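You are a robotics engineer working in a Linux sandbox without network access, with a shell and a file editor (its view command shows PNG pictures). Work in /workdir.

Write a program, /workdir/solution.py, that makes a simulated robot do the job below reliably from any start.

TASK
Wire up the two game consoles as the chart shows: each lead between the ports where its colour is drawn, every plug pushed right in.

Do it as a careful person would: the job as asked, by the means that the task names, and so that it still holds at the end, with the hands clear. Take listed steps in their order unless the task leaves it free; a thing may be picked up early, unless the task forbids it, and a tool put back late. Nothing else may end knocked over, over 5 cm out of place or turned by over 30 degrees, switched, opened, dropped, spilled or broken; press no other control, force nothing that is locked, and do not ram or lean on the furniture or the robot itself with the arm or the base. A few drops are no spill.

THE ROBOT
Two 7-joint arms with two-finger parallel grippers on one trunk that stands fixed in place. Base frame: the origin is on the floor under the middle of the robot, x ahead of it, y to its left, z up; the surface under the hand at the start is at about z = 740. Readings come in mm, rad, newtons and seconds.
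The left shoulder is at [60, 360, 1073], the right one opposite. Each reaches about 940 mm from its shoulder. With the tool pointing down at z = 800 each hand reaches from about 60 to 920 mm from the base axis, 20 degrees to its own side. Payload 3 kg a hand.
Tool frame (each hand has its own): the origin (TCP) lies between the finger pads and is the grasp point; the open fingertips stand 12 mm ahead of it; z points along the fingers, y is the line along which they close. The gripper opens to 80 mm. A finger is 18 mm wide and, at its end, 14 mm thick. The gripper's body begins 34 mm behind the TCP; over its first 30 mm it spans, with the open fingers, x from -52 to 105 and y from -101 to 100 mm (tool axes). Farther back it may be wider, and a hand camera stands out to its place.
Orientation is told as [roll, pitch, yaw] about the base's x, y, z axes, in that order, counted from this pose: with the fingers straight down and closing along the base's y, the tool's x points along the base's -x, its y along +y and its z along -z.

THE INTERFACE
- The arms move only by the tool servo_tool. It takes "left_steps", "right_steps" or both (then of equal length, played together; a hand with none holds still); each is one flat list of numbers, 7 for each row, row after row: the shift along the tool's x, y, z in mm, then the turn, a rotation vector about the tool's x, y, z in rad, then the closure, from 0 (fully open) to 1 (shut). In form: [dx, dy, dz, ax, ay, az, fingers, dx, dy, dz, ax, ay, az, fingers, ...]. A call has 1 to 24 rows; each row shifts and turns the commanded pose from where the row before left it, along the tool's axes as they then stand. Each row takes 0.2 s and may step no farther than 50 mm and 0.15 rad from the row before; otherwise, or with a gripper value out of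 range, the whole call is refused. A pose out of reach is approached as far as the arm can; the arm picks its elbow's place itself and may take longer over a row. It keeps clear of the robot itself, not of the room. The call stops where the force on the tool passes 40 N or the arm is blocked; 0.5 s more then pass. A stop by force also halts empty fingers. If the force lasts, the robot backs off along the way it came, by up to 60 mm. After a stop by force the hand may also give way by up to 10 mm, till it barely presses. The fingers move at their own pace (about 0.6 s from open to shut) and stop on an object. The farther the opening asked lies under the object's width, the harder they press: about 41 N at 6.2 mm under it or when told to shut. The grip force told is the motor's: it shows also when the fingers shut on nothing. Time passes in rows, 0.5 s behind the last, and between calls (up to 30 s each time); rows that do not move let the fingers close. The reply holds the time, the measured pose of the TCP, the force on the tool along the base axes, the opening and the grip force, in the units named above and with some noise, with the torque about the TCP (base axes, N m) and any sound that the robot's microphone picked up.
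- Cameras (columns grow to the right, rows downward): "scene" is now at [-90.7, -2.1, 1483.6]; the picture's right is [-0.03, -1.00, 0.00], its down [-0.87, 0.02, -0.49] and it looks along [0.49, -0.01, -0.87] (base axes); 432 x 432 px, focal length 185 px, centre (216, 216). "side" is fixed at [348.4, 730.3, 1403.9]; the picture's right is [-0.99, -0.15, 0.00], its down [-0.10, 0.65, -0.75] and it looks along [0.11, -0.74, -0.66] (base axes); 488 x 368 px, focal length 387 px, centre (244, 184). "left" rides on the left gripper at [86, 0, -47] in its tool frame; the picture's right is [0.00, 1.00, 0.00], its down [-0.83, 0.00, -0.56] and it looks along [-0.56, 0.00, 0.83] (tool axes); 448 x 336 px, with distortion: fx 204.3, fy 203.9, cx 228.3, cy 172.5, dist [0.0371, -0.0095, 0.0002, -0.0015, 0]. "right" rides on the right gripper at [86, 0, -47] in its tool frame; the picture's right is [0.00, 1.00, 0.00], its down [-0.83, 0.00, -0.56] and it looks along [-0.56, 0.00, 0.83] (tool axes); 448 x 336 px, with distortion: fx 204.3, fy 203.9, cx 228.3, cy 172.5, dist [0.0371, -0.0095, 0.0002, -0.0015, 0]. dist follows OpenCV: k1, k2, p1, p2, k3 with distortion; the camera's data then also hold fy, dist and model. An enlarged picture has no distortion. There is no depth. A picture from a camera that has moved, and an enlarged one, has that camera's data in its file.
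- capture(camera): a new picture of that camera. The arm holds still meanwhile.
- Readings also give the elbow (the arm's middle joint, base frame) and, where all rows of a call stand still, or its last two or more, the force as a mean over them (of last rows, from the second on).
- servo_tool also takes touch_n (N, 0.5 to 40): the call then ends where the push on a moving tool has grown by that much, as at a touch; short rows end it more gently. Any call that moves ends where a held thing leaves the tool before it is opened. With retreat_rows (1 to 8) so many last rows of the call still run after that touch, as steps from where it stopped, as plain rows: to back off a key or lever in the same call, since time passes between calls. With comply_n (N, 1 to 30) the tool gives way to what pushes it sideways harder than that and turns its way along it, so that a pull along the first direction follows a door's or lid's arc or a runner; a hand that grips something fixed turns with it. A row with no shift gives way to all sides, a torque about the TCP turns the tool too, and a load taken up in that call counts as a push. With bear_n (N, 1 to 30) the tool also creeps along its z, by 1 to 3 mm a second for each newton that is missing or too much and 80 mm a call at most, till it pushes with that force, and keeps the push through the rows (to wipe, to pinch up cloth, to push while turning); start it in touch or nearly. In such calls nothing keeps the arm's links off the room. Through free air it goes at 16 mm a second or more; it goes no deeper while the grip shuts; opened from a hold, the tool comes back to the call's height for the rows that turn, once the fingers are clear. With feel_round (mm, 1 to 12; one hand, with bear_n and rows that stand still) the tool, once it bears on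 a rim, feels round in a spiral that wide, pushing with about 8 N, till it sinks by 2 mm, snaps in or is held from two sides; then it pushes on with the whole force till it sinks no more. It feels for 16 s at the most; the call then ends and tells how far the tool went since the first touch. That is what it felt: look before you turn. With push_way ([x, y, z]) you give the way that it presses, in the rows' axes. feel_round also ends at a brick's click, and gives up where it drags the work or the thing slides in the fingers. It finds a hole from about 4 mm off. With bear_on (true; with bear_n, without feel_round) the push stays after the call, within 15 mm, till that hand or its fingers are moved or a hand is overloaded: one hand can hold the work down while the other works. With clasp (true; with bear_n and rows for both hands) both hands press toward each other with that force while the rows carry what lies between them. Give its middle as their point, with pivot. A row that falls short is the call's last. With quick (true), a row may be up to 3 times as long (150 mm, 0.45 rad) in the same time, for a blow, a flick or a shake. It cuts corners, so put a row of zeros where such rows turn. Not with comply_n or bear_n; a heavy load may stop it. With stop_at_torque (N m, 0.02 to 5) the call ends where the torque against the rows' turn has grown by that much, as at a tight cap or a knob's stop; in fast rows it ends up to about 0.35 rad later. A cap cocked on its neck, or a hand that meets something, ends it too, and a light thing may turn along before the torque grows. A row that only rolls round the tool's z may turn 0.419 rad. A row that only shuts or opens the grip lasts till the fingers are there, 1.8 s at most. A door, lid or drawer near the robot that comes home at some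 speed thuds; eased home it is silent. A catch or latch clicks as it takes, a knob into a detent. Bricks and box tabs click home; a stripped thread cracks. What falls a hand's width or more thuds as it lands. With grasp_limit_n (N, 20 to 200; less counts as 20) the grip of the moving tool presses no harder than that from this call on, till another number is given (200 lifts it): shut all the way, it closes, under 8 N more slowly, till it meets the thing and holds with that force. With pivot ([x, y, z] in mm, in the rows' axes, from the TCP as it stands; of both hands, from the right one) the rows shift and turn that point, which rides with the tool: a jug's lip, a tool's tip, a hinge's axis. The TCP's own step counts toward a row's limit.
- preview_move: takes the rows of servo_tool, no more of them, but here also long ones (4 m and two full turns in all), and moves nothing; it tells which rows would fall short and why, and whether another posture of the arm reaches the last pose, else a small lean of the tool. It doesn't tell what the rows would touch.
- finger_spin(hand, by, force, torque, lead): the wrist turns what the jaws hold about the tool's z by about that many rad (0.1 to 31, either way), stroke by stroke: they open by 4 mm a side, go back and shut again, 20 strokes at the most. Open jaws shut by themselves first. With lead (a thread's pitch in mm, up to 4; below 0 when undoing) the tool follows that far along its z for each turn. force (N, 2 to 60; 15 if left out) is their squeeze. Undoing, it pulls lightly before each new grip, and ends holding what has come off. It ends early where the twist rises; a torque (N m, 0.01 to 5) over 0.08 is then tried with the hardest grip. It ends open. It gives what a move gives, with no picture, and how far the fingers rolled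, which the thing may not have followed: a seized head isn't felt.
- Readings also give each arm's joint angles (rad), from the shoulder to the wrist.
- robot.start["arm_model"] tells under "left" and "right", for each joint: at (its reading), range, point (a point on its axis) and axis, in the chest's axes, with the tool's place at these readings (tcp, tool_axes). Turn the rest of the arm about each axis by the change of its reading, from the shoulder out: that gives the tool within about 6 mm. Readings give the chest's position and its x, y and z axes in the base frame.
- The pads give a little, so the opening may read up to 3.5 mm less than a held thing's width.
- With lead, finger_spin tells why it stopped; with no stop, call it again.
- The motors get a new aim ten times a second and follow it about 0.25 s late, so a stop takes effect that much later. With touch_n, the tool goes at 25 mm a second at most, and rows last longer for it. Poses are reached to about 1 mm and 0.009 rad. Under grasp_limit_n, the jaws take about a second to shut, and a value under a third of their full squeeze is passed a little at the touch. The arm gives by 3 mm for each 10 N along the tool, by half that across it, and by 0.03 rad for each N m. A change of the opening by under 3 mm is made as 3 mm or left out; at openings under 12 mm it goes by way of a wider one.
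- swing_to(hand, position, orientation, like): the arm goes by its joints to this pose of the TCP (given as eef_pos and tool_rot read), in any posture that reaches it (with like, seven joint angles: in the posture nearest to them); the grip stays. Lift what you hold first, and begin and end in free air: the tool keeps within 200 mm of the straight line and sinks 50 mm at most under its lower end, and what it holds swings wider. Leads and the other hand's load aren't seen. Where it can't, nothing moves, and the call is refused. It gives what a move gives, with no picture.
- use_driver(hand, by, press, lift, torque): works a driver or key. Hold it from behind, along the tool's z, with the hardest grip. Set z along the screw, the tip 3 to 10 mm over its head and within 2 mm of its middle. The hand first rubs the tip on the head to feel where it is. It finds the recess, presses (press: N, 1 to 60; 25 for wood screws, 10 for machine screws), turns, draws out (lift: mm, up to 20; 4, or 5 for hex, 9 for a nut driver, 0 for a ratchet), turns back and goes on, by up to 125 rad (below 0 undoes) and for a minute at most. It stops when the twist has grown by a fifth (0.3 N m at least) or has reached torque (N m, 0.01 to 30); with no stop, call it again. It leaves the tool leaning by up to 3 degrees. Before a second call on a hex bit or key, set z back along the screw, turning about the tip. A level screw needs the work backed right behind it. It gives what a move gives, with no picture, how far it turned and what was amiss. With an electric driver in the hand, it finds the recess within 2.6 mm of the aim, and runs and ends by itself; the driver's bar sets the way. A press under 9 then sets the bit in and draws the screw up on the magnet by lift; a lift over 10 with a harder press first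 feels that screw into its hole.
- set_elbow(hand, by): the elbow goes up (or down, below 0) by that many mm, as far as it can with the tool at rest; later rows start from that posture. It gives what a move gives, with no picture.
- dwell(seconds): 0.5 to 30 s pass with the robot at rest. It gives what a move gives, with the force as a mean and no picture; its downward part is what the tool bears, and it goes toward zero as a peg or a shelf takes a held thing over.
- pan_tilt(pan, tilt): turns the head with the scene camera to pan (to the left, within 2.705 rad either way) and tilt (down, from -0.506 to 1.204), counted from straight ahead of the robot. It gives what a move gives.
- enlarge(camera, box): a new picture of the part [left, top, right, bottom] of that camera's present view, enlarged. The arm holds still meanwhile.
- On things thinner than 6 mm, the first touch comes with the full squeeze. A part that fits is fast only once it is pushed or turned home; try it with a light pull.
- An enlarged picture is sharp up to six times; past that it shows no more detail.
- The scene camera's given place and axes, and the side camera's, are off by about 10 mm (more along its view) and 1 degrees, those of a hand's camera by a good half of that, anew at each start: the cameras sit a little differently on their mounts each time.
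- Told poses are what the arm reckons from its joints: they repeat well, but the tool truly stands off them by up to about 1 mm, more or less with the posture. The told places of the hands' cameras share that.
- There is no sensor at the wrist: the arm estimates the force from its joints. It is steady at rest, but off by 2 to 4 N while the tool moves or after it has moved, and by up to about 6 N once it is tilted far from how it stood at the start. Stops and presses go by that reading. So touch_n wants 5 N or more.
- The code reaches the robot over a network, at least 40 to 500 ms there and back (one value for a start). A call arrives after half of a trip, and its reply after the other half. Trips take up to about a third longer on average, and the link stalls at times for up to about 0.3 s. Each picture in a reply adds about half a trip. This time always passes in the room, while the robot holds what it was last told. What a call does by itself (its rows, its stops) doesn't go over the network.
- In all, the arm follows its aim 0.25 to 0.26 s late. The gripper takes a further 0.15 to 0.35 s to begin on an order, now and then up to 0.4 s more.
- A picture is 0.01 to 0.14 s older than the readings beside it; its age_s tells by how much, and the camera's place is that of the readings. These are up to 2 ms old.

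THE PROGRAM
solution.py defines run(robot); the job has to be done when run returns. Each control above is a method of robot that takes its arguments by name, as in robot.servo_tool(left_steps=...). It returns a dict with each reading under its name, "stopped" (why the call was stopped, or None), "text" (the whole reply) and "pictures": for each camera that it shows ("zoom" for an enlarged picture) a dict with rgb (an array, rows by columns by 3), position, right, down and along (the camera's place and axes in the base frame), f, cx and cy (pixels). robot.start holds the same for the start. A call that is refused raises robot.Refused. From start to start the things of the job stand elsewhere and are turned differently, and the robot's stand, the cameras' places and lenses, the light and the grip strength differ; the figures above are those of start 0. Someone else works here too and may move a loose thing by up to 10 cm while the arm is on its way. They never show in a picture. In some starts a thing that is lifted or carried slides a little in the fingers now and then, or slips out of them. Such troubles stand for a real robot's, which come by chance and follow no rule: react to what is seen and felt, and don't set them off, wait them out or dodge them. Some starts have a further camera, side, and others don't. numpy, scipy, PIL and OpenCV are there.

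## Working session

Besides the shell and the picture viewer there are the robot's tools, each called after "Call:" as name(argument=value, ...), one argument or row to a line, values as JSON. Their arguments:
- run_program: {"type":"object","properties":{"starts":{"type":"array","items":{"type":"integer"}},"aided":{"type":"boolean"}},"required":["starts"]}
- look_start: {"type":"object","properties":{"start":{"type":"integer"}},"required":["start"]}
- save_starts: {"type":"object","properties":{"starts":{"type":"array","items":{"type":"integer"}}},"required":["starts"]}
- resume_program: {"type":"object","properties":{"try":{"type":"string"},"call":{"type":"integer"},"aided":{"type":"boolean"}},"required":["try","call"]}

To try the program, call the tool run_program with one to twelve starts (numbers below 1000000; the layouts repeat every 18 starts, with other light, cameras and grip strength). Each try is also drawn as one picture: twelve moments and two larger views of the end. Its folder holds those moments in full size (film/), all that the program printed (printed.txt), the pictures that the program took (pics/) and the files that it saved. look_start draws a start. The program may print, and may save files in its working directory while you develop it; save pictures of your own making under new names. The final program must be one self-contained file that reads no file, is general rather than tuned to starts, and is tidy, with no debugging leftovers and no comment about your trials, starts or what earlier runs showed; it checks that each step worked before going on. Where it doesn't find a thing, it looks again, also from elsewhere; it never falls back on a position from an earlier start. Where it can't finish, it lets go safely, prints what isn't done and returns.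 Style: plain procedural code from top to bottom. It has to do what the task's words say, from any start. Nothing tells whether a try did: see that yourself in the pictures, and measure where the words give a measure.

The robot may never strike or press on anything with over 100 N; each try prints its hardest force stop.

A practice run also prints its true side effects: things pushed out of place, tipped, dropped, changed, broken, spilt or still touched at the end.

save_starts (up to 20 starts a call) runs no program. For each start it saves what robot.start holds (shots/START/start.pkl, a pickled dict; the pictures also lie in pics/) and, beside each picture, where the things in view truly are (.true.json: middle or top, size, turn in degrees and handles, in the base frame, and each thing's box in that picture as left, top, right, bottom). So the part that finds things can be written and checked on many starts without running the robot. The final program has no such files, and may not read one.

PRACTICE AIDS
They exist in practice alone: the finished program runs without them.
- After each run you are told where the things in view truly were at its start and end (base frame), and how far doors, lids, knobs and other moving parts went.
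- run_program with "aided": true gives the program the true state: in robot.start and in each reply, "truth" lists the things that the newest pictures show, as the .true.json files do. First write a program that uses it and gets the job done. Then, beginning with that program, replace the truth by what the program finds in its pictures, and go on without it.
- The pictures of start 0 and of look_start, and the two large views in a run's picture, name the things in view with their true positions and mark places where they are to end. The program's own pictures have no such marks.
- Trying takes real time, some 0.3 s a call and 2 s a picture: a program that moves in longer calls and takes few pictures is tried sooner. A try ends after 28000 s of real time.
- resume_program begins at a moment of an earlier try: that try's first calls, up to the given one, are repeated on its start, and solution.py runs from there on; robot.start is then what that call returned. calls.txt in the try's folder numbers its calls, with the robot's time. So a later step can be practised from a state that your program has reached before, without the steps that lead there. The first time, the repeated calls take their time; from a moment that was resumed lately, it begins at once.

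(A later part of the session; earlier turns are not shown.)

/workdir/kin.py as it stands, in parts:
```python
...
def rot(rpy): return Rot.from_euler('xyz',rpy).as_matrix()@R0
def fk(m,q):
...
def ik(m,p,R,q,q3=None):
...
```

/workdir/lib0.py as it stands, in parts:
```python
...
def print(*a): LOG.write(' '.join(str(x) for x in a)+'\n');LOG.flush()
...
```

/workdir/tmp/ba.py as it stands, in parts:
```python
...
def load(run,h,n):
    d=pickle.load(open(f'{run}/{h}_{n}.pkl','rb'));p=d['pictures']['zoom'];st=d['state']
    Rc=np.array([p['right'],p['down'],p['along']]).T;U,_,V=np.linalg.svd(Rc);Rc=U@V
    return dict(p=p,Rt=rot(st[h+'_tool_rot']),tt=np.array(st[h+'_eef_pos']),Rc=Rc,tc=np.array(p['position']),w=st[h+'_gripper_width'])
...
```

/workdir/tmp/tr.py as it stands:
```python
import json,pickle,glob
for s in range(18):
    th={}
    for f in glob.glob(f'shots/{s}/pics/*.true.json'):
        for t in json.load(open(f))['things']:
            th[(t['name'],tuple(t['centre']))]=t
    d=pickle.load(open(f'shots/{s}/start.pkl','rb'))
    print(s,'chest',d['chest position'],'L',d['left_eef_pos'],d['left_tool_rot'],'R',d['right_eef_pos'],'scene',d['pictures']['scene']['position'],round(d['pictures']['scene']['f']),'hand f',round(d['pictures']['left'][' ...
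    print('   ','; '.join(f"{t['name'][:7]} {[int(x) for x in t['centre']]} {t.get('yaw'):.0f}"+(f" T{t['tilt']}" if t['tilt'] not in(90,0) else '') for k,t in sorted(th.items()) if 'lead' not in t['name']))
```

```bash
cd /workdir
cat tmp/pk.py; cat tmp/f3.py; cat tmp/p1.py; cat tmp/ba.py | head -30; python3 tmp/pk.py tmp/m.png 3 1.3 runs/005_start4/left_high.pkl runs/005_start4/left_over.pkl runs/005_start4/left_row0.pkl runs/005_start4/right_high.pkl runs/005_start4/right_over.pkl runs/005_start4/right_row0.pkl
```

```text
import sys,pickle,cv2,numpy as np
out,cols,sc=sys.argv[1],int(sys.argv[2]),float(sys.argv[3])
ims=[]
for f in sys.argv[4:]:
    d=pickle.load(open(f,'rb'));p=list(d['pictures'].values())[0]
    im=p['rgb'][...,::-1]
    if 'scene' not in f: im=im[::-1,::-1]
    im=cv2.resize(im.copy(),None,fx=sc,fy=sc,interpolation=cv2.INTER_CUBIC if sc>=1 else cv2.INTER_AREA)
    cv2.putText(im,f[5:-4],(3,14),0,0.45,(0,0,255),1)
    ims.append(im)
H=max(i.shape[0] for i in ims);W=max(i.shape[1] for i in ims)
ims=[cv2.copyMakeBorder(i,0,H-i.shape[0]+2,0,W-i.shape[1]+2,0) for i in ims]
while len(ims)%cols: ims.append(ims[0]*0)
cv2.imwrite(out,np.vstack([np.hstack(ims[i:i+cols]) for i in range(0,len(ims),cols)]))
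import sys; sys.path.insert(0,'tmp')
from ba import *
from vis import *
X=pickle.load(open('tmp/ba.pkl','rb'))
def fview(v,x):
    p=v['p'];return dict(rgb=p['rgb'],grey=p['rgb'].astype('f4').mean(2),f=p['f'],cx=p['cx']-.5,cy=p['cy']-.5,R=NOM@turn(x[3:]/100),t=T0+x[:3])
def edges(w,M):
    P=[];D=[];L=[];k=[]
    for s in (1,-1):
        for z in np.linspace(-3,9,14): P.append([9,s*(w/2+M[0]),z]);D.append([0,0,1]);L.append([0,s,0]);k.append(0)
        for x in np.linspace(-7,7.5,14): P.append([x,s*(w/2+M[1]),-4.8]);D.append([1,0,0]);L.append([0,s,0]);k.append(1)
    return np.array(P),np.array(D,float),np.array(L,float),np.array(k)
def coarse(v):
    g=np.stack(np.meshgrid(np.arange(-16,16.1,1),np.arange(-16,16.1,1),np.arange(-34,34.1,2)),-1).reshape(-1,3)@NOM.T
    P,D,L,k=edges(v['w'],[10,8.7]);fv=fview(v,np.zeros(6));lg=np.log(fv['grey']+10)
    P,L=P[::2],L[::2]
    sc=np.minimum(sample(lg,project(fv,P+1.5*L-g[:,None]))-sample(lg,project(fv,P-1.5*L-g[:,None])),1.0)
    sc=sc.reshape(len(g),4,-1).mean(2); sc=sc.min(1)+sc.mean(1)
    return np.r_[g[sc.argmax()],0,0,0],sc.max()
def measure(V,x,M,mm):
    out=[]
    for v in V:
        fv=fview(v,x);P,D,L,k=edges(v['w'],M);uv=project(fv,P);d=unit(project(fv,P+D*.1)-uv);n=d[:,::-1]*[1,-1]
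        n*=np.sign(((project(fv,P+L*.1)-uv)*n).sum(1))[:,None]
        q,st=find_edges(fv['grey'],uv,n,max(2,mm*fv['f']/100))
        out.append((q,n,inside(fv,uv,4)&(st>8)))
    return out
def resid(V,x,M,obs):
    return np.concatenate([((project(fview0(v,x),edges(v['w'],M)[0])-q)*n).sum(1)[ok] for v,(q,n,ok) in zip(V,obs)])
def fview0(v,x):
    p=v['p'];return dict(f=p['f'],cx=p['cx']-.5,cy=p['cy']-.5,R=NOM@turn(x[3:]/100),t=T0+x[:3])
out={}
for s in (2,4,9):
    for h in ('left','right'):
        run=f'runs/005_start{s}'
        x,sc=coarse(load(run,h,'over'));x0=x.copy();M=np.array([10,8.7])
        V=[load(run,h,n) for n in ('f80a','f80b','f20')]
        for mm in (3,1.5,.6,.3):
            obs=measure(V,x,M,mm)
            o=least_squares(lambda y:np.r_[resid(V,y[:6],y[6:],obs),y[3:6]*.1,(y[6:]-[10,8.7])*(.1 if mm<1 else 30)],np.r_[x,M],loss='soft_l1',f_scale=.5);x,M=o.x[:6],o.x[6:]
        print(s,h,x0[:3],round(sc,2),x,M,len(o.fun),'rms',np.median(abs(o.fun)).round(2),'| BA',X[s,h,'cam'],X[s,h,'tool'])
        out[s,h]=x
pickle.dump(out,open('tmp/fing.pkl','wb'))
import sys; sys.path.insert(0,'tmp')
from ba import *
from vis import *
FG=pickle.load(open('tmp/fing.pkl','rb'))
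def wview(v,x,mode='tool'):
    R,t=campose(v,x,mode);p=v['p']
    return dict(rgb=p['rgb'],grey=p['rgb'].astype('f4').mean(2),f=p['f'],cx=p['cx']-.5,cy=p['cy']-.5,R=R,t=t)
def face(view,P,yaw,hs,hz,px):
    S,Z=np.meshgrid(np.arange(-hs,hs+1e-6,px),np.arange(-hz,hz+1e-6,px))
    W=P+S[...,None]*[-np.sin(yaw),np.cos(yaw),0]+Z[...,None]*[0,0,1]
    return sample(view['grey'],project(view,W)),W
def outline(a,b,rnd):
    if rnd:
        t=np.linspace(0,2*np.pi,24,endpoint=False);n=np.c_[np.cos(t),np.sin(t)];return n*a,n
    s=np.linspace(-.8,.8,10);z=np.linspace(-.55,.55,5)
    P=np.r_[np.c_[s*a,s*0+b],np.c_[s*a,s*0-b],np.c_[z*0+a,z*b],np.c_[z*0-a,z*b]]
    n=np.r_[[[0,1.]]*10,[[0,-1]]*10,[[1,0]]*5,[[-1,0]]*5]
    return P,n
def pts(P,yaw,o): return P+o[:,:1]*[-np.sin(yaw),np.cos(yaw),0]+o[:,1:]*[0,0,1]
def search(view,P,yaw,a,b,rnd,hs=14,hz=12):
    px=.25;im,W=face(view,P,yaw,hs+10,hz+5,px)
    S,Z=np.meshgrid(np.arange(-10,10.1,px),np.arange(-5,5.1,px))
    d=np.hypot(S,Z)-a if rnd else np.maximum(abs(S)-a,abs(Z)-b)
    k=((d>0)&(d<.6))/((d>0)&(d<.6)).sum()-((d<-.2)&(d>-1.5))/((d<-.2)&(d>-1.5)).sum()
    sc=cv2.matchTemplate(np.log(im+10),k.astype('f4'),cv2.TM_CCORR);i,j=np.unravel_index(sc.argmax(),sc.shape)
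    return W[i+20,j+40],sc.max()
if __name__=='__main__':
  for s,F,Y in ((2,625,0),(4,722,48),(9,497,0)):
    for h,L in (('left',[(211,6.5,2.8,0),(141,7.5,2.8,0)]),('right',[(-130,7.5,2.8,0),(-70,2.3,2.3,1)])):
      for mode in ('tool','cam'):
        V=[wview(load(f'runs/005_start{s}',h,f'ba{i}'),FG[s,h],mode) for i in range(7)]
        o_=''
        for y,a,b,rnd in L:
            P=np.array([F+10,Y+y,772.])
            Q=[search(v,P,0,a,b,rnd,14,14 if not rnd else 9)[0] for v in V]
            obs=[]
            for v,q in zip(V,Q):
                for it in range(3):
                    o,n=outline(a,b,rnd);uv=project(v,pts(q,0,o));nn=unit(project(v,pts(q,0,o+n*.1))-uv);tt=unit(project(v,pts(q,0,o+n[:,::-1]*[.1,-.1]))-uv);n2=tt[:,::-1]*[1,-1];n2*=np.sign((n2*nn).sum(1))[:,None]
                    e,st=find_edges(v['grey'],uv,n2,2)
                    r=least_squares(lambda d:((project(v,pts(q+[0,d[0],d[1]],0,o))-e)*n2).sum(1),[0,0],loss='soft_l1',f_scale=.4);q=q+[0,*r.x]
                obs.append((v,q,e,n2))
            def rr(P): return np.array([np.cross(unit(q-v['t']),P-v['t']) for v,q,_,_ in obs]).ravel()
            r=least_squares(rr,P,loss='soft_l1',f_scale=.3);P=r.x
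            r2=least_squares(lambda x:np.concatenate([((project(v,pts(v['t']+unit(q-v['t'])*np.linalg.norm(P-v['t']),x[2],outline(x[0],x[1],rnd)[0]))-e)*n2).sum(1) for v,q,e,n2 in obs]),[a,b,0],loss='soft_l1',f_scale=.4)
            o_+=f"{P} res {np.linalg.norm(r.fun.reshape(-1,3),axis=1).round(1)} ab {r2.x[:2]} | "
        print(s,h[0],mode[0],o_)
import sys; sys.path.insert(0,'.')
from kin import *
import cv2
from scipy.sparse import lil_matrix
np.set_printoptions(precision=2,suppress=True,linewidth=200)
NOM=np.array([[0,1.,0],[-0.827,0,-0.5622],[-0.5622,0,0.827]]).T; NOM[:,1]/=np.linalg.norm(NOM[:,1]);NOM[:,2]/=np.linalg.norm(NOM[:,2])
T0=np.array([86,0,-47.5])
def load(run,h,n):
    d=pickle.load(open(f'{run}/{h}_{n}.pkl','rb'));p=d['pictures']['zoom'];st=d['state']
    Rc=np.array([p['right'],p['down'],p['along']]).T;U,_,V=np.linalg.svd(Rc);Rc=U@V
    return dict(p=p,Rt=rot(st[h+'_tool_rot']),tt=np.array(st[h+'_eef_pos']),Rc=Rc,tc=np.array(p['position']),w=st[h+'_gripper_width'])
def campose(v,x,mode):
    dR=Rot.from_rotvec(x[3:6]/100).as_matrix()
    if mode=='tool': return v['Rt']@NOM@dR, v['tt']+v['Rt']@(T0+x[:3])
    return v['Rc']@dR, v['tc']+v['Rc']@NOM.T@x[:3]
def ray(v,uv):
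    p=v['p'];return np.c_[(uv[:,0]-p['cx'])/p['f'],(uv[:,1]-p['cy'])/p['f'],np.ones(len(uv))]
if __name__=='__main__':
  out={}
  for s in (2,4,9):
    for h in ('left','right'):
        V=[load(f'runs/005_start{s}',h,f'ba{i}') for i in range(7)]
        sift=cv2.SIFT_create(contrastThreshold=0.02,enable_precise_upscale=True)
        K=[sift.detectAndCompute(cv2.cvtColor(v['p']['rgb'],cv2.COLOR_RGB2GRAY),None) for v in V]
        tr={}
        for i in range(1,7):
            mm=[a for a,b in cv2.BFMatcher().knnMatch(K[0][1],K[i][1],k=2) if a.distance<0.8*b.distance]
            a=np.array([K[0][0][m.queryIdx].pt for m in mm]);b=np.array([K[i][0][m.trainIdx].pt for m in mm])
            H,ok=cv2.findHomography(a,b,cv2.RANSAC,2.0)
            for m,o,pa,pb in zip(mm,ok.ravel(),a,b):
```

View /workdir/tmp/m.png

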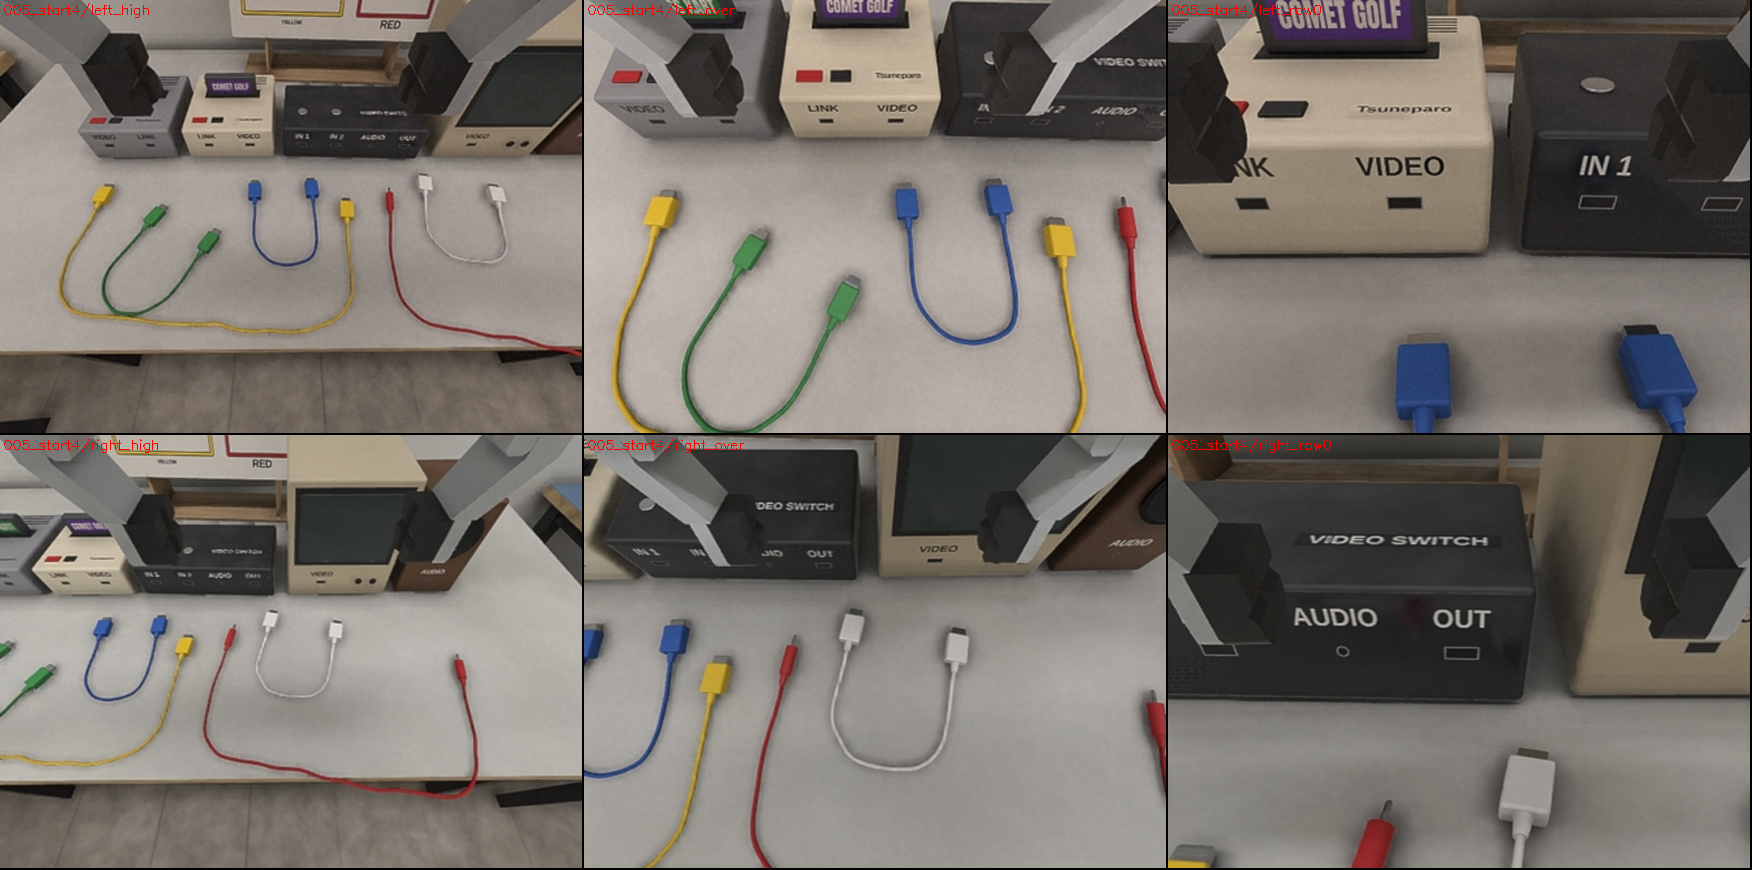

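```bash
cd /workdir; python3 tmp/pk.py tmp/m.png 3 1.3 runs/005_start{2,4,9}/scene1.pkl runs/005_start{2,4,9}/scene2.pkl; python3 tmp/tr.py | head -50; python3 - <<'E'
import pickle
d=pickle.load(open('runs/005_start4/scene2.pkl','rb'));p=d['pictures']['zoom'];print({k:(v if k!='rgb' else v.shape) for k,v in p.items()})
d=pickle.load(open('runs/005_start4/scene1.pkl','rb'));p=list(d['pictures'].values())[0];print({k:(v if k!='rgb' else v.shape) for k,v in p.items()})
s=pickle.load(open('shots/4/start.pkl','rb'));print([k for k in s])
E
```

```text
0 chest [-0.1, 0.1, 1072.9] L [642.5, 229.3, 1038.7] [0.0, 0.0, 0.0] R [501.7, -147.3, 1113.6] scene [ -90.7   -2.1 1483.6] 185 hand f 204 (336, 448, 3) [60.0, 360.0, 0.0]
    blue pl [413, 63, 746] -122; blue pl [462, 142, 746] -122; cream c [610, 175, 790] -90; green p [359, 190, 745] -94; green p [366, 290, 745] -94; red plu [369, -335, 746] -106; red plu [466, 12, 746] -106; white p [442, -261, 746] -104; white p [468, -153, 746] -104; yellow  [367, -13, 746] -95; yellow  [399, 376, 746] -95
1 chest [0.1, 0.1, 1073.2] L [612.7, 256.9, 1008.0] [0.0, 0.0, 0.0] R [466.5, -223.2, 1101.9] scene [ -81.2   -3.7 1493.7] 173 hand f 204 (336, 448, 3) [60.0, 360.0, 0.0]
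    blue pl [434, 48, 746] -94; blue pl [441, 141, 746] -95; cream c [594, 178, 790] -88; green p [373, 101, 746] -116 T88; green p [414, 192, 745] -116; red plu [421, -94, 746] -87; red plu [442, -453, 746] -87; white p [460, -247, 746] -91; white p [462, -136, 746] -91; yellow  [405, -9, 746] -96; yellow  [443, 379, 746] -96
2 chest [0.1, 0.1, 1073.0] L [514.7, 198.0, 1004.8] [0.0, 0.0, 0.0] R [663.1, -189.8, 1081.7] scene [ -71.9   -8.5 1507.2] 203 hand f 204 (336, 448, 3) [60.0, 360.0, 0.0]
    blue pl [542, 58, 746] -100; blue pl [557, 150, 746] -100; green p [464, 301, 745] -69; green p [500, 208, 745] -69; red plu [473, -449, 746] -105; red plu [566, -101, 746] -105; small m [725, -268, 841] -90; white p [511, -181, 746] -67; white p [554, -284, 746] -67; yellow  [438, 354, 746] -77; yellow  [527, -26, 746] -77
3 chest [0.1, 0.1, 1073.1] L [534.8, 293.7, 1021.2] [0.0, 0.0, -0.001] R [616.9, -164.2, 1077.7] scene [ -75.9    9.6 1501.2] 169 hand f 204 (336, 448, 3) [60.0, 360.0, 0.0]
    blue pl [413, 86, 746] -117; blue pl [455, 169, 746] -117; green p [404, 251, 745] -94; green p [406, 351, 745] -92; red plu [456, -386, 746] -93; red plu [476, -27, 746] -93; small m [611, -217, 841] -92; white p [376, -78, 746] -69; white p [429, -181, 746] -69; yellow  [452, 427, 746] -81; yellow  [463, 38, 746] -89
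4 chest [0.0, 0.2, 1072.9] L [570.4, 305.6, 1048.5] [0.0, -0.001, 0.0] R [625.7, -199.8, 1080.2] scene [ -67.9    9.2 1514.5] 189 hand f 204 (336, 448, 3) [60.0, 360.0, 0.0]
    blue pl [644, 180, 746] -88; blue pl [648, 87, 746] -88; green p [552, 241, 745] -117; green p [597, 330, 745] -117; red plu [561, -390, 746] -100; red plu [625, -37, 746] -100; small m [822, -220, 841] -90; white p [632, -209, 746] -103; white p [656, -101, 746] -103; yellow  [605, 35, 746] -95; yellow  [637, 424, 746] -95
5 chest [-0.0, 0.1, 1073.0] L [562.6, 344.0, 1066.0] [0.0, 0.0, 0.0] R [541.5, -148.7, 1081.0] scene [ -83.3   10.9 1492.1] 166 hand f 204 (336, 448, 3) [60.0, 360.0, 0.0]
    blue pl [468, 160, 746] -79; blue pl [486, 69, 746] -79; green p [413, 225, 745] -102; green p [433, 323, 745] -102; red plu [513, -370, 746] -100; red plu [577, -15, 746] -100; small m [725, -218, 841] -90; white p [541, -77, 746] -104; white p [569, 31, 746] -104; yellow  [443, 4, 746] -95; yellow  [473, 393, 746] -94
6 chest [-0.2, -0.0, 1073.0] L [586.1, 211.0, 1108.3] [0.0, 0.0, 0.0] R [581.5, -267.0, 1009.1] scene [ -83.7   -1.6 1490.7] 188 hand f 204 (336, 448, 3) [60.0, 360.0, 0.0]
    blue pl [596, 128, 746] -77; blue pl [616, 38, 746] -77; green p [638, 287, 745] -89; green p [640, 187, 745] -89; red plu [633, -414, 746] -93; red plu [653, -54, 746] -93; small m [825, -268, 841] -90; white p [610, -125, 746] -73; white p [642, -231, 746] -73; yellow  [550, 367, 746] -80; yellow  [620, -17, 746] -80
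7 chest [-0.2, 0.0, 1073.0] L [568.8, 263.2, 1022.5] [0.0, 0.0, 0.002] R [666.9, -196.4, 1009.5] scene [ -78.6    2.7 1496.9] 165 hand f 204 (336, 448, 3) [60.0, 360.0, 0.0]
    blue pl [520, 174, 746] -71; blue pl [549, 86, 746] -71; green p [486, 234, 745] -96; green p [496, 334, 745] -96; red plu [498, -381, 746] -101; red plu [564, -27, 746] -101; small m [725, -218, 841] -90; white p [512, -183, 746] -104; white p [538, -76, 746] -104; yellow  [452, 19, 746] -107; yellow  [569, 391, 746] -107
8 chest [-0.1, 0.0, 1073.1] L [602.9, 214.2, 1113.0] [0.0, 0.0, 0.002] R [563.5, -342.7, 1042.4] scene [ -76.1  -17.  1502.5] 175 hand f 204 (336, 448, 3) [60.0, 360.0, 0.0]
    blue pl [559, -20, 746] -115; blue pl [598, 64, 746] -115; green p [570, 230, 745] -87; green p [576, 130, 745] -87; red plu [526, -120, 746] -87; red plu [537, -474, 746] -89; small m [764, -320, 841] -91; white p [601, -183, 746] -90; white p [602, -294, 746] -90; yellow  [580, -74, 746] -94; yellow  [606, 315, 746] -94
9 chest [0.1, -0.1, 1072.9] L [499.4, 179.7, 1091.6] [0.0, 0.0, 0.0] R [562.3, -280.1, 1104.4] scene [ -87.1   -2.1 1487.2] 213 hand f 204 (336, 448, 3) [60.0, 360.0, 0.0]
    blue pl [410, 172, 746] -85; blue pl [419, 79, 746] -85; green p [369, 317, 745] -85; green p [371, 217, 745] -86; red plu [396, -50, 746] -82; red plu [443, -407, 746] -82; small m [597, -268, 841] -91; white p [421, -240, 746] -119; white p [475, -142, 746] -119; yellow  [407, 4, 746] -97; yellow  [451, 391, 746] -94
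10 chest [-0.1, -0.0, 1073.0] L [475.2, 252.0, 1099.1] [0.0, -0.002, 0.006] R [621.6, -266.0, 1050.4] scene [-9.0600e+01  7.0000e-01  1.4837e+03] 171 hand f 204 (336, 448, 3) [60.0, 360.0, 0.0]
    blue pl [483, 101, 746] -69; blue pl [516, 14, 746] -69; green p [494, 230, 745] -111; green p [530, 324, 745] -111; red plu [541, -46, 746] -90; red plu [542, -405, 746] -90; small m [725, -268, 841] -90; white p [537, -215, 746] -91; white p [539, -104, 746] -91; yellow  [432, 347, 746] -84; yellow  [469, -41, 746] -86
11 chest [0.2, 0.1, 1072.9] L [501.2, 233.9, 1040.6] [0.0, 0.0, 0.0] R [584.0, -211.1, 1071.6] scene [ -75.5   10.6 1502. ] 202 hand f 204 (336, 448, 3) [60.0, 360.0, 0.0]
    blue pl [550, 66, 746] -112; blue pl [585, 152, 746] -112; green p [554, 327, 745] -71; green p [587, 233, 745] -71; red plu [578, -366, 746] -91; red plu [586, -6, 746] -91; small m [775, -218, 841] -90; white p [592, -191, 746] -94; white p [601, -80, 746] -94; yellow  [476, 15, 746] -103; yellow  [563, 395, 746] -103
12 chest [-0.0, -0.0, 1073.0] L [519.6, 200.8, 1058.7] [0.0, 0.002, 0.0] R [597.6, -196.5, 1069.0] scene [-7.5900e+01 -1.4000e+00  1.5005e+03] 209 hand f 204 (336, 448, 3) [60.0, 360.0, 0.0]
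    blue pl [474, -44, 746] -94; blue pl [483, 49, 746] -94; green p [562, 334, 745] -88; green p [565, 234, 745] -88; red plu [550, -444, 746] -90; red plu [550, -84, 746] -90; small m [725, -268, 841] -90; white p [500, -131, 746] -67; white p [543, -234, 746] -67; yellow  [536, 400, 746] -90; yellow  [539, 10, 746] -90
13 chest [-0.2, 0.0, 1072.8] L [495.4, 246.5, 1023.8] [0.0, 0.0, 0.0] R [560.7, -199.3, 1106.0] scene [ -82.8   -5.4 1491.9] 186 hand f 204 (336, 448, 3) [60.0, 360.0, 0.0]
    blue pl [437, 149, 746] -89; blue pl [439, 56, 746] -89; green p [392, 288, 745] -85; green p [400, 189, 745] -85; red plu [409, -70, 746] -82; red plu [462, -426, 746] -82; small m [625, -268, 841] -90; white p [442, -250, 746] -90; white p [443, -139, 746] -90; yellow  [399, 386, 746] -84; yellow  [439, -2, 746] -84
14 chest [-0.0, -0.1, 1072.9] L [501.5, 239.6, 1006.0] [0.0, 0.0, 0.0] R [601.8, -312.3, 1004.6] scene [-6.7300e+01 -1.1000e+00  1.5148e+03] 180 hand f 204 (336, 448, 3) [60.0, 360.0, 0.0]
    blue pl [578, 127, 746] -82; blue pl [590, 35, 746] -82; green p [537, 199, 745] -101; green p [549, 294, 745] -103; red plu [667, -410, 746] -93; red plu [675, -51, 746] -89; small m [825, -268, 841] -90; white p [583, -226, 746] -115; white p [630, -125, 746] -115; yellow  [608, -20, 746] -93; yellow  [632, 369, 746] -93
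15 chest [-0.0, 0.0, 1073.0] L [620.5, 319.2, 1062.6] [0.0, 0.0, 0.002] R [544.0, -222.4, 1019.2] scene [ -76.7    5.7 1499.7] 200 hand f 204 (336, 448, 3) [60.0, 360.0, 0.0]
    blue pl [521, 155, 746] -62; blue pl [564, 73, 746] -62; green p [468, 231, 745] -111; green p [504, 319, 745] -113; red plu [423, -326, 746] -91; red plu [426, 29, 746] -92 T88; small m [725, -268, 841] -90; white p [536, -264, 746] -96; white p [548, -153, 746] -96; yellow  [534, 377, 746] -86; yellow  [577, -11, 746] -84
16 chest [0.0, 0.1, 1072.8] L [494.0, 277.0, 1009.2] [0.0, 0.0, 0.002] R [556.2, -285.6, 1016.3] scene [ -74.4   -4.8 1503. ] 215 hand f 204 (336, 448, 3) [60.0, 360.0, 0.0]
    blue pl [574, 17, 746] -91; blue pl [575, 110, 746] -89; green p [551, 314, 745] -54; green p [608, 232, 745] -53; red plu [586, -410, 746] -100; red plu [649, -56, 746] -100; small m [825, -268, 841] -90; white p [600, -130, 746] -72; white p [634, -235, 746] -72; yellow  [634, 394, 746] -86; yellow  [651, 4, 746] -85
17 chest [-0.0, -0.1, 1073.2] L [591.5, 342.5, 1042.2] [-0.001, 0.0, 0.003] R [589.3, -191.6, 1005.9] scene [ -92.6    7.2 1482.2] 171 hand f 204 (336, 448, 3) [60.0, 360.0, 0.0]
    blue pl [481, 92, 746] -100; blue pl [498, 184, 746] -100; green p [464, 330, 745] -63; green p [509, 241, 745] -63; red plu [470, -401, 746] -92; red plu [481, -41, 746] -92; small m [675, -218, 841] -90; white p [495, -86, 746] -92; white p [512, 25, 746] -94; yellow  [423, 4, 747] -97 T88; yellow  [460, 392, 746] -96
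{'position': array([ -67.9,    9.2, 1514.5]), 'right': array([ 0.0951, -0.9955,  0.    ]), 'down': array([-0.6403, -0.0612, -0.7657]), 'along': array([ 0.7623,  0.0728, -0.6432]), 'f': 377.6, 'cx': 216.0, 'cy': 352.0, 'age_s': 0.02, 'rgb': (432, 432, 3)}
{'position': array([ -67.9,    9.2, 1514.5]), 'right': array([ 0.0952, -0.9955,  0.    ]), 'down': array([-0.6402, -0.0613, -0.7657]), 'along': array([ 0.7623,  0.0729, -0.6432]), 'f': 188.8, 'cx': 216.0, 'cy': 216.0, 'age_s': 0.032, 'rgb': (432, 432, 3)}
['stopped', 'text', 'clock', 'left_eef_pos', 'left_tool_rot', 'left_force', 'left_moment', 'left_gripper_width', 'left_grip_force', 'left_joint angles', 'left_elbow', 'right_eef_pos', 'right_tool_rot', 'right_force', 'right_moment', 'right_gripper_width', 'right_grip_force', 'right_joint angles', 'right_elbow', 'chest position', 'chest axes', 'head pan, tilt', 'pictures', 'arm_model']
```

View /workdir/tmp/m.png

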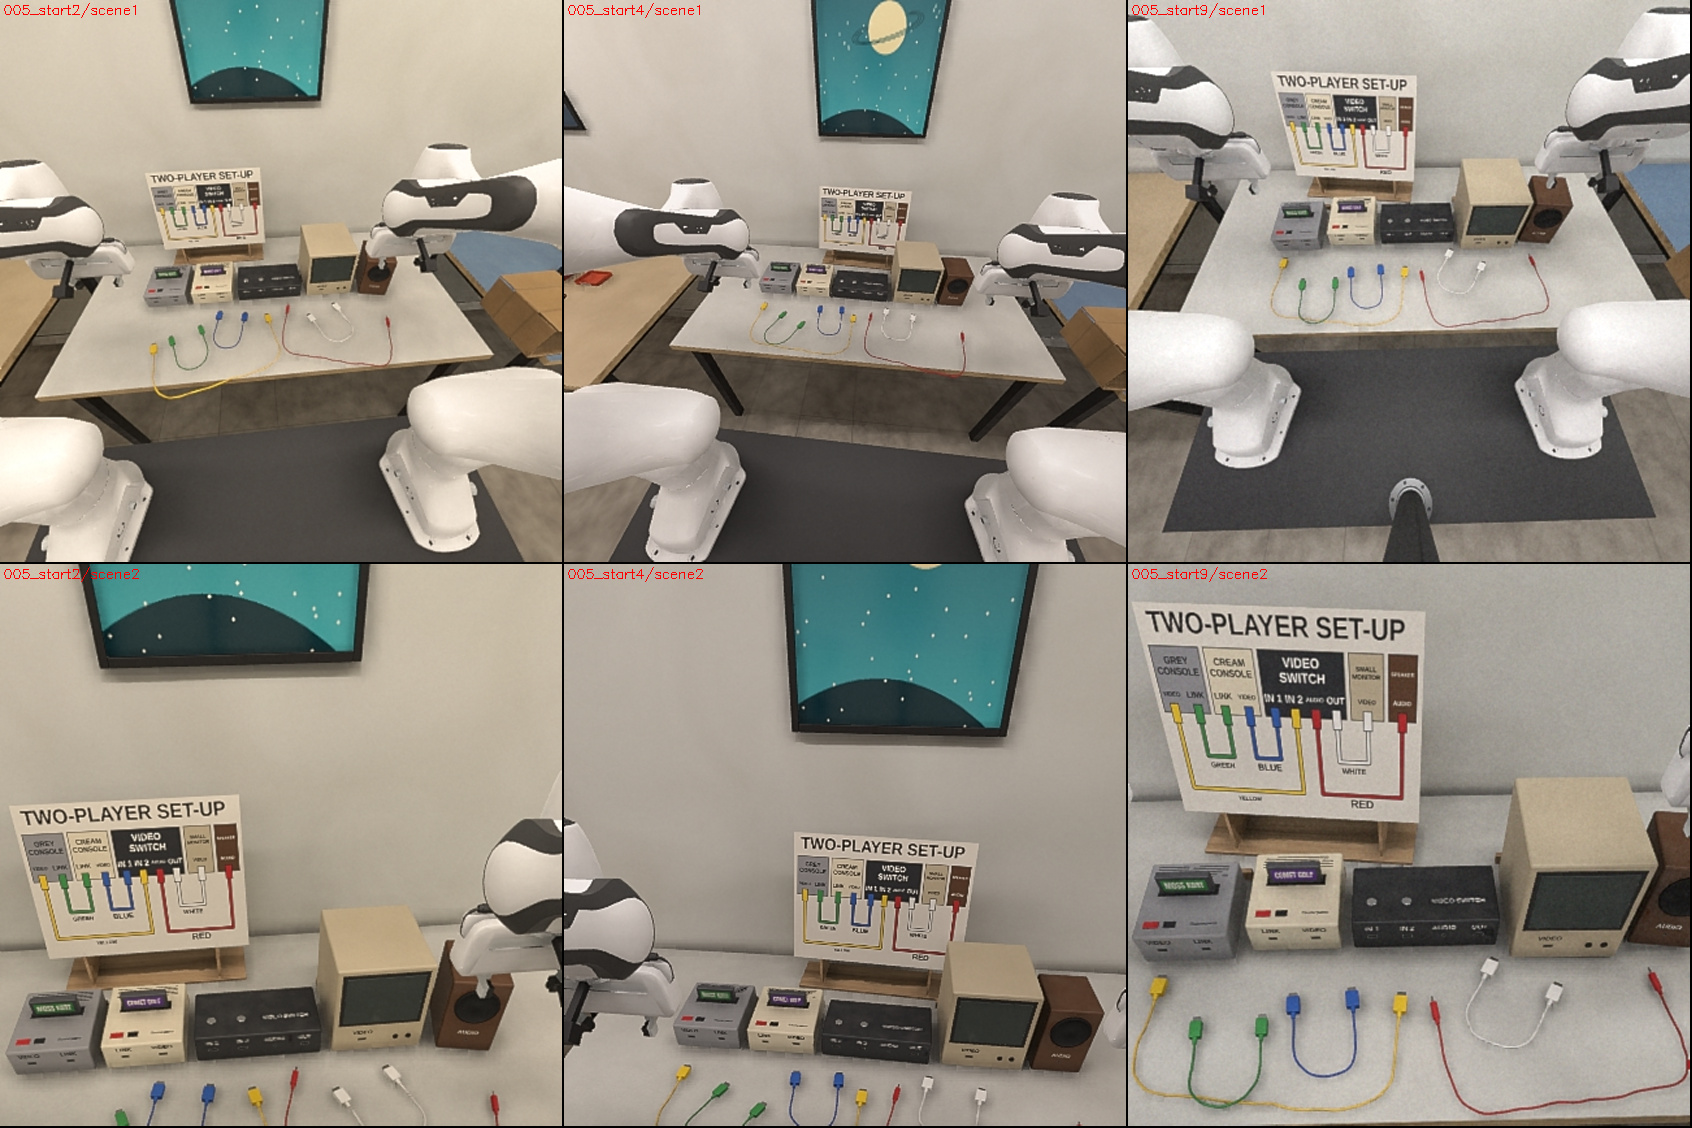

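```bash
cd /workdir; ls runs/006_start4/*.pkl runs/007_start4/*.pkl 2>/dev/null | tr '\n' ' '; python3 tmp/pk.py tmp/m.png 4 1.0 runs/006_start4/{green,red,blue}_top.pkl runs/006_start4/pre.pkl runs/006_start4/{green,red,blue}_side.pkl runs/006_start4/held0.pkl runs/006_start4/{green,red,blue}_hover.pkl runs/006_start4/held1.pkl; python3 - <<'E'
import json,glob
for s in (1,15,17,4):
    for t in json.load(open(f'shots/{s}/pics/000_scene.true.json')) if glob.glob(f'shots/{s}/pics/000_scene.true.json') else []:
        if 'plug' in str(t) and (s==4 or t.get('tilt',0)>5): print(s,t)
E
ls shots/1 shots/1/pics
```

```text
runs/006_start4/blue_hover.pkl runs/006_start4/blue_side.pkl runs/006_start4/blue_top.pkl runs/006_start4/green_hover.pkl runs/006_start4/green_side.pkl runs/006_start4/green_top.pkl runs/006_start4/held0.pkl runs/006_start4/held1.pkl runs/006_start4/held2.pkl runs/006_start4/pre.pkl runs/006_start4/red_hover.pkl runs/006_start4/red_side.pkl runs/006_start4/red_top.pkl runs/007_start4/in.pkl runs/007_start4/out.pkl shots/1:
pics
start.pkl

shots/1/pics:
000_left.json
000_left.png
000_left.true.json
000_right.json
000_right.png
000_right.true.json
000_scene.json
000_scene.png
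000_scene.true.json
000_side.json
000_side.png
000_side.true.json
```

View /workdir/tmp/m.png

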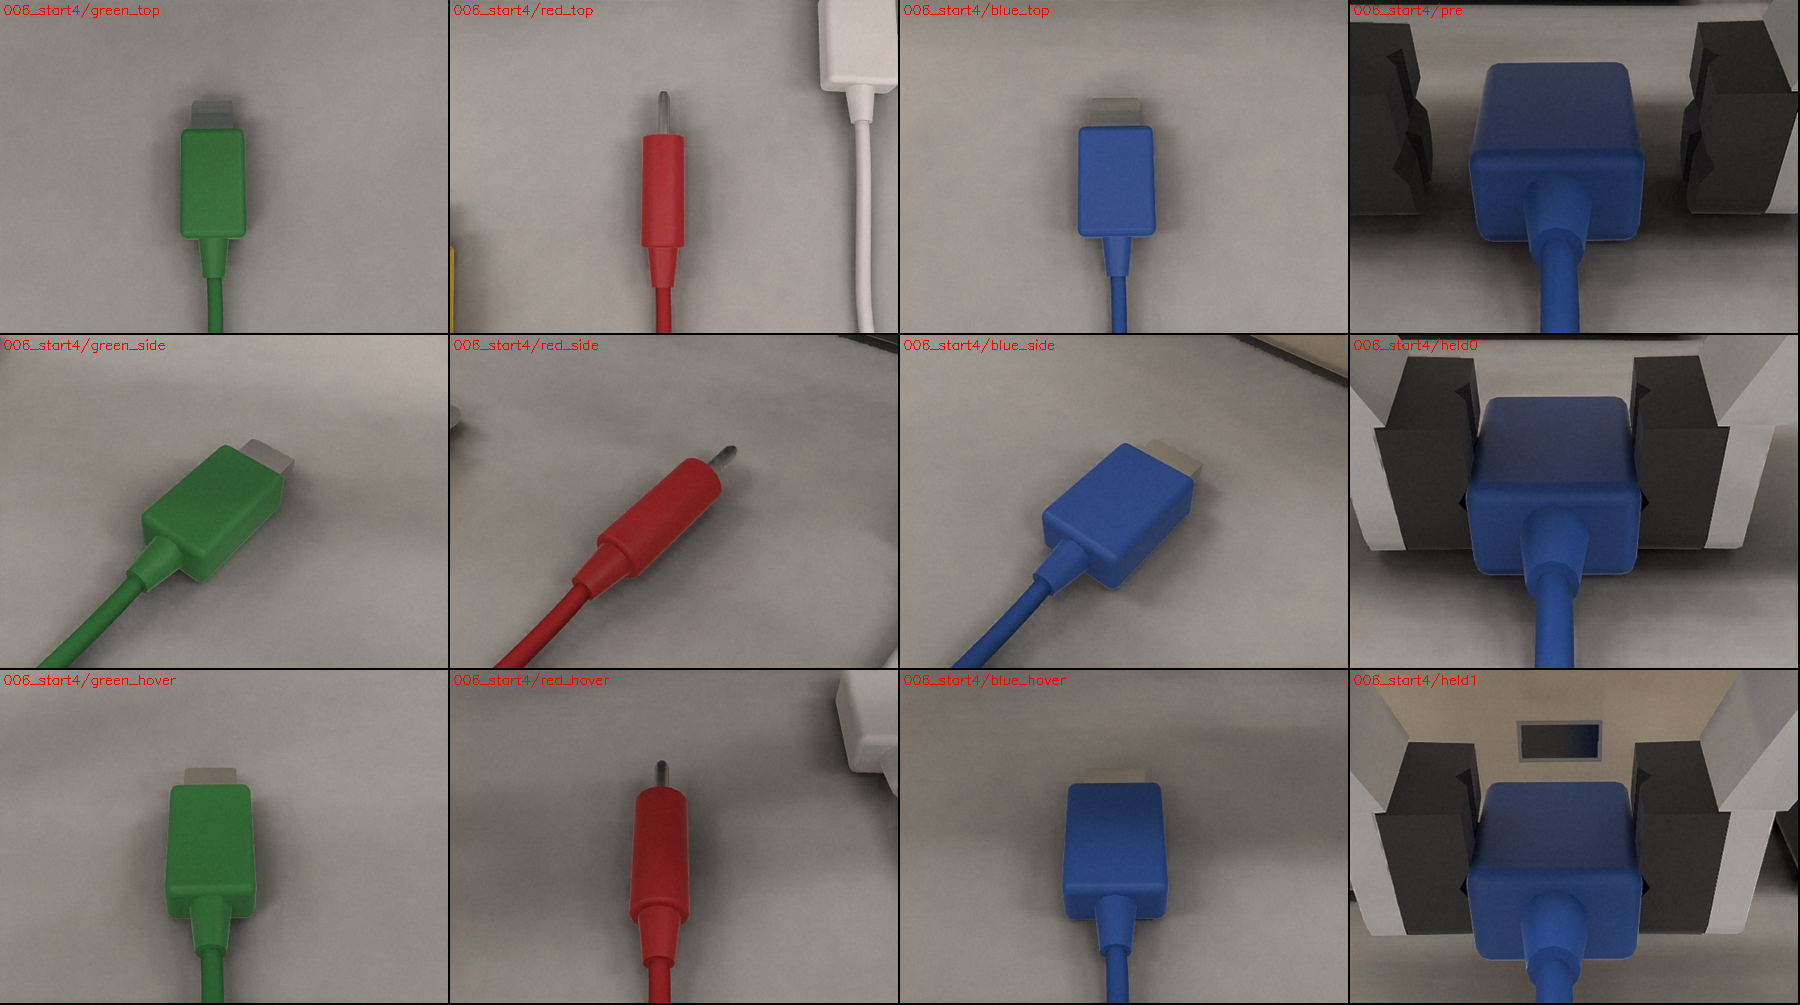

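```bash
cd /workdir; cat > tmp/k2.py <<'E'
import sys; sys.path.insert(0,'.')
from kin import *
np.set_printoptions(precision=2,suppress=True,linewidth=200)
m=pickle.load(open('shots/0/start.pkl','rb'))['arm_model']['right']
rg=np.array(m['range']);print(rg.T)
def best(p,R,q0):
    q=ik(m,p,R,q0)
    if q is None: return -9,None
    mg=lambda q:np.minimum(q-rg[:,0],rg[:,1]-q).min()
    for it in range(60):
        pp,RR,pts,ax=fk(m,q);J=np.vstack([np.cross(ax,pp-pts).T/300,ax.T]);n=np.linalg.svd(J)[2][-1]
        c=[ik(m,p,R,q+s*.06*n) for s in (1,-1)];c=[k for k in c if k is not None and mg(k)>mg(q)+1e-4]
        if not c: break
        q=max(c,key=mg)
    return mg(q),q
for name,q0,ts in (('normal',[0.2,0.3,0,2.5,0,0.2,0.2],(0.1,0.25,.5)),('side',[-1.6,1.1,1.0,2.6,-2.45,0.7,1.35],(.5,))):
  for t in ts:
    print(name,t)
    for y in (-100,-200,-300,-380,-480):
        print(y,' '.join(f'{best(np.array([x,y,757.]),rot([0,-t,0]),q0)[0]:5.2f}' for x in (330,370,410,450,490,530,570,610,700)))
for x in (450,530,610):
  for y in (-240,-430): print(x,y,best(np.array([x,y,757.]),rot([0,-.5,0]),[0.2,0.3,0,2.5,0,0.2,0.2]),best(np.array([x,y,757.]),rot([0,-.5,0]),[-1.6,1.1,1.0,2.6,-2.45,0.7,1.35]))
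E
python3 tmp/k2.py; grep -h -i -B1 -A3 swing runs/008_start*/log.txt | cut -c1-260 | head -40; cat runs/008_start9/calls.txt | cut -c1-200 | head -20
```

```text
[[-2.86 -1.73 -2.86  0.1  -2.86 -0.58 -3.65]
 [ 2.86  1.73  2.86  3.04  2.86  3.12  2.08]]
normal 0.1
-100  0.37  0.45  0.54  0.64  0.74  0.84  0.95  1.01  0.87
-200  0.25  0.36  0.45  0.54  0.65  0.76  0.86  0.96  0.95
-300  0.09  0.23  0.38  0.47  0.57  0.69  0.80  0.91  0.98
-380  0.07  0.21  0.38  0.46  0.56  0.68  0.79  0.90  0.98
-480  0.17  0.32  0.41  0.50  0.61  0.72  0.83  0.93  0.96
normal 0.25
-100  0.32  0.39  0.57  0.55  0.63  0.71  0.79  0.88  0.89
-200  0.08  0.17  0.26  0.34  0.41  0.65  0.76  0.86  0.91
-300 -0.05  0.05  0.15  0.25  0.33  0.41  0.77  0.88  0.91
-380 -0.09  0.03  0.13  0.23  0.32  0.40  0.76  0.87  0.90
-480  0.02  0.11  0.20  0.29  0.37  0.70  0.80  0.91  0.91
normal 0.5
-100  0.15  0.15  0.17  0.20  0.24  0.28  0.34  0.39  0.69
-200 -0.18 -0.14 -0.08 -0.02  0.05  0.11  0.18  0.26  0.58
-300 -0.53 -0.41 -0.29 -0.19 -0.09  0.00  0.09  0.18  0.37
-380 -0.62 -0.46 -0.33 -0.21 -0.11 -0.02  0.08  0.16  0.36
-480 -0.33 -0.26 -0.18 -0.10 -0.02  0.06  0.14  0.22  0.76
side 0.5
-100  0.14  0.18  0.23  0.27  0.31  0.35  0.40  0.44  0.57
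-200  0.10  0.19  0.28  0.38  0.41  0.44  0.47  0.52  0.62
-300  0.07  0.16  0.26  0.36  0.46  0.55  0.58  0.60  0.71
-380  0.10  0.20  0.29  0.39  0.49  0.57  0.64  0.69  0.80
-480  0.23  0.30  0.38  0.47  0.56  0.63  0.71  0.81  0.76
450 -240 (np.float64(-0.09854924181784686), array([ 0.86,  0.64, -0.44,  2.79,  0.  , -0.67,  0.56])) (np.float64(0.36001076408247146), array([-1.26,  1.21,  1.12,  2.68, -2.39,  1.03,  1.69]))
450 -430 (np.float64(-0.17459049459822107), array([-0.54,  0.61,  0.27,  2.82, -0.01, -0.75, -0.34])) (np.float64(0.4200276053014851), array([-1.7 ,  1.01,  1.01,  2.62, -2.44,  0.57,  1.37]))
530 -240 (np.float64(0.06006773300668644), array([ 0.65,  0.64, -0.33,  2.59,  0.02, -0.52,  0.41])) (np.float64(0.48444493588181237), array([-1.15,  1.24,  1.13,  2.45, -2.28,  0.97,  1.58]))
530 -430 (np.float64(0.010049242029783856), array([-0.4 ,  0.62,  0.21,  2.62, -0.01, -0.57, -0.25])) (np.float64(0.5895506463035756), array([-1.54,  1.12,  1.03,  2.42, -2.27,  0.61,  1.25]))
610 -240 (np.float64(0.21665448930238995), array([ 0.52,  0.69, -0.27,  2.35, -0.03, -0.36,  0.37])) (np.float64(0.5516657514275582), array([-0.97,  1.18,  1.07,  2.2 , -2.14,  0.81,  1.52]))
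610 -430 (np.float64(0.18009535967871165), array([-0.31,  0.67,  0.16,  2.38, -0.  , -0.4 , -0.2 ])) (np.float64(0.7474808971294855), array([-1.19,  0.98,  0.87,  2.16, -2.1 ,  0.41,  1.31]))
1 1.8 s servo_tool
2 3.5 s servo_tool
3 6.4 s servo_tool
4 6.5 s enlarge
5 8.7 s servo_tool
6 10.6 s servo_tool
7 10.7 s enlarge
```

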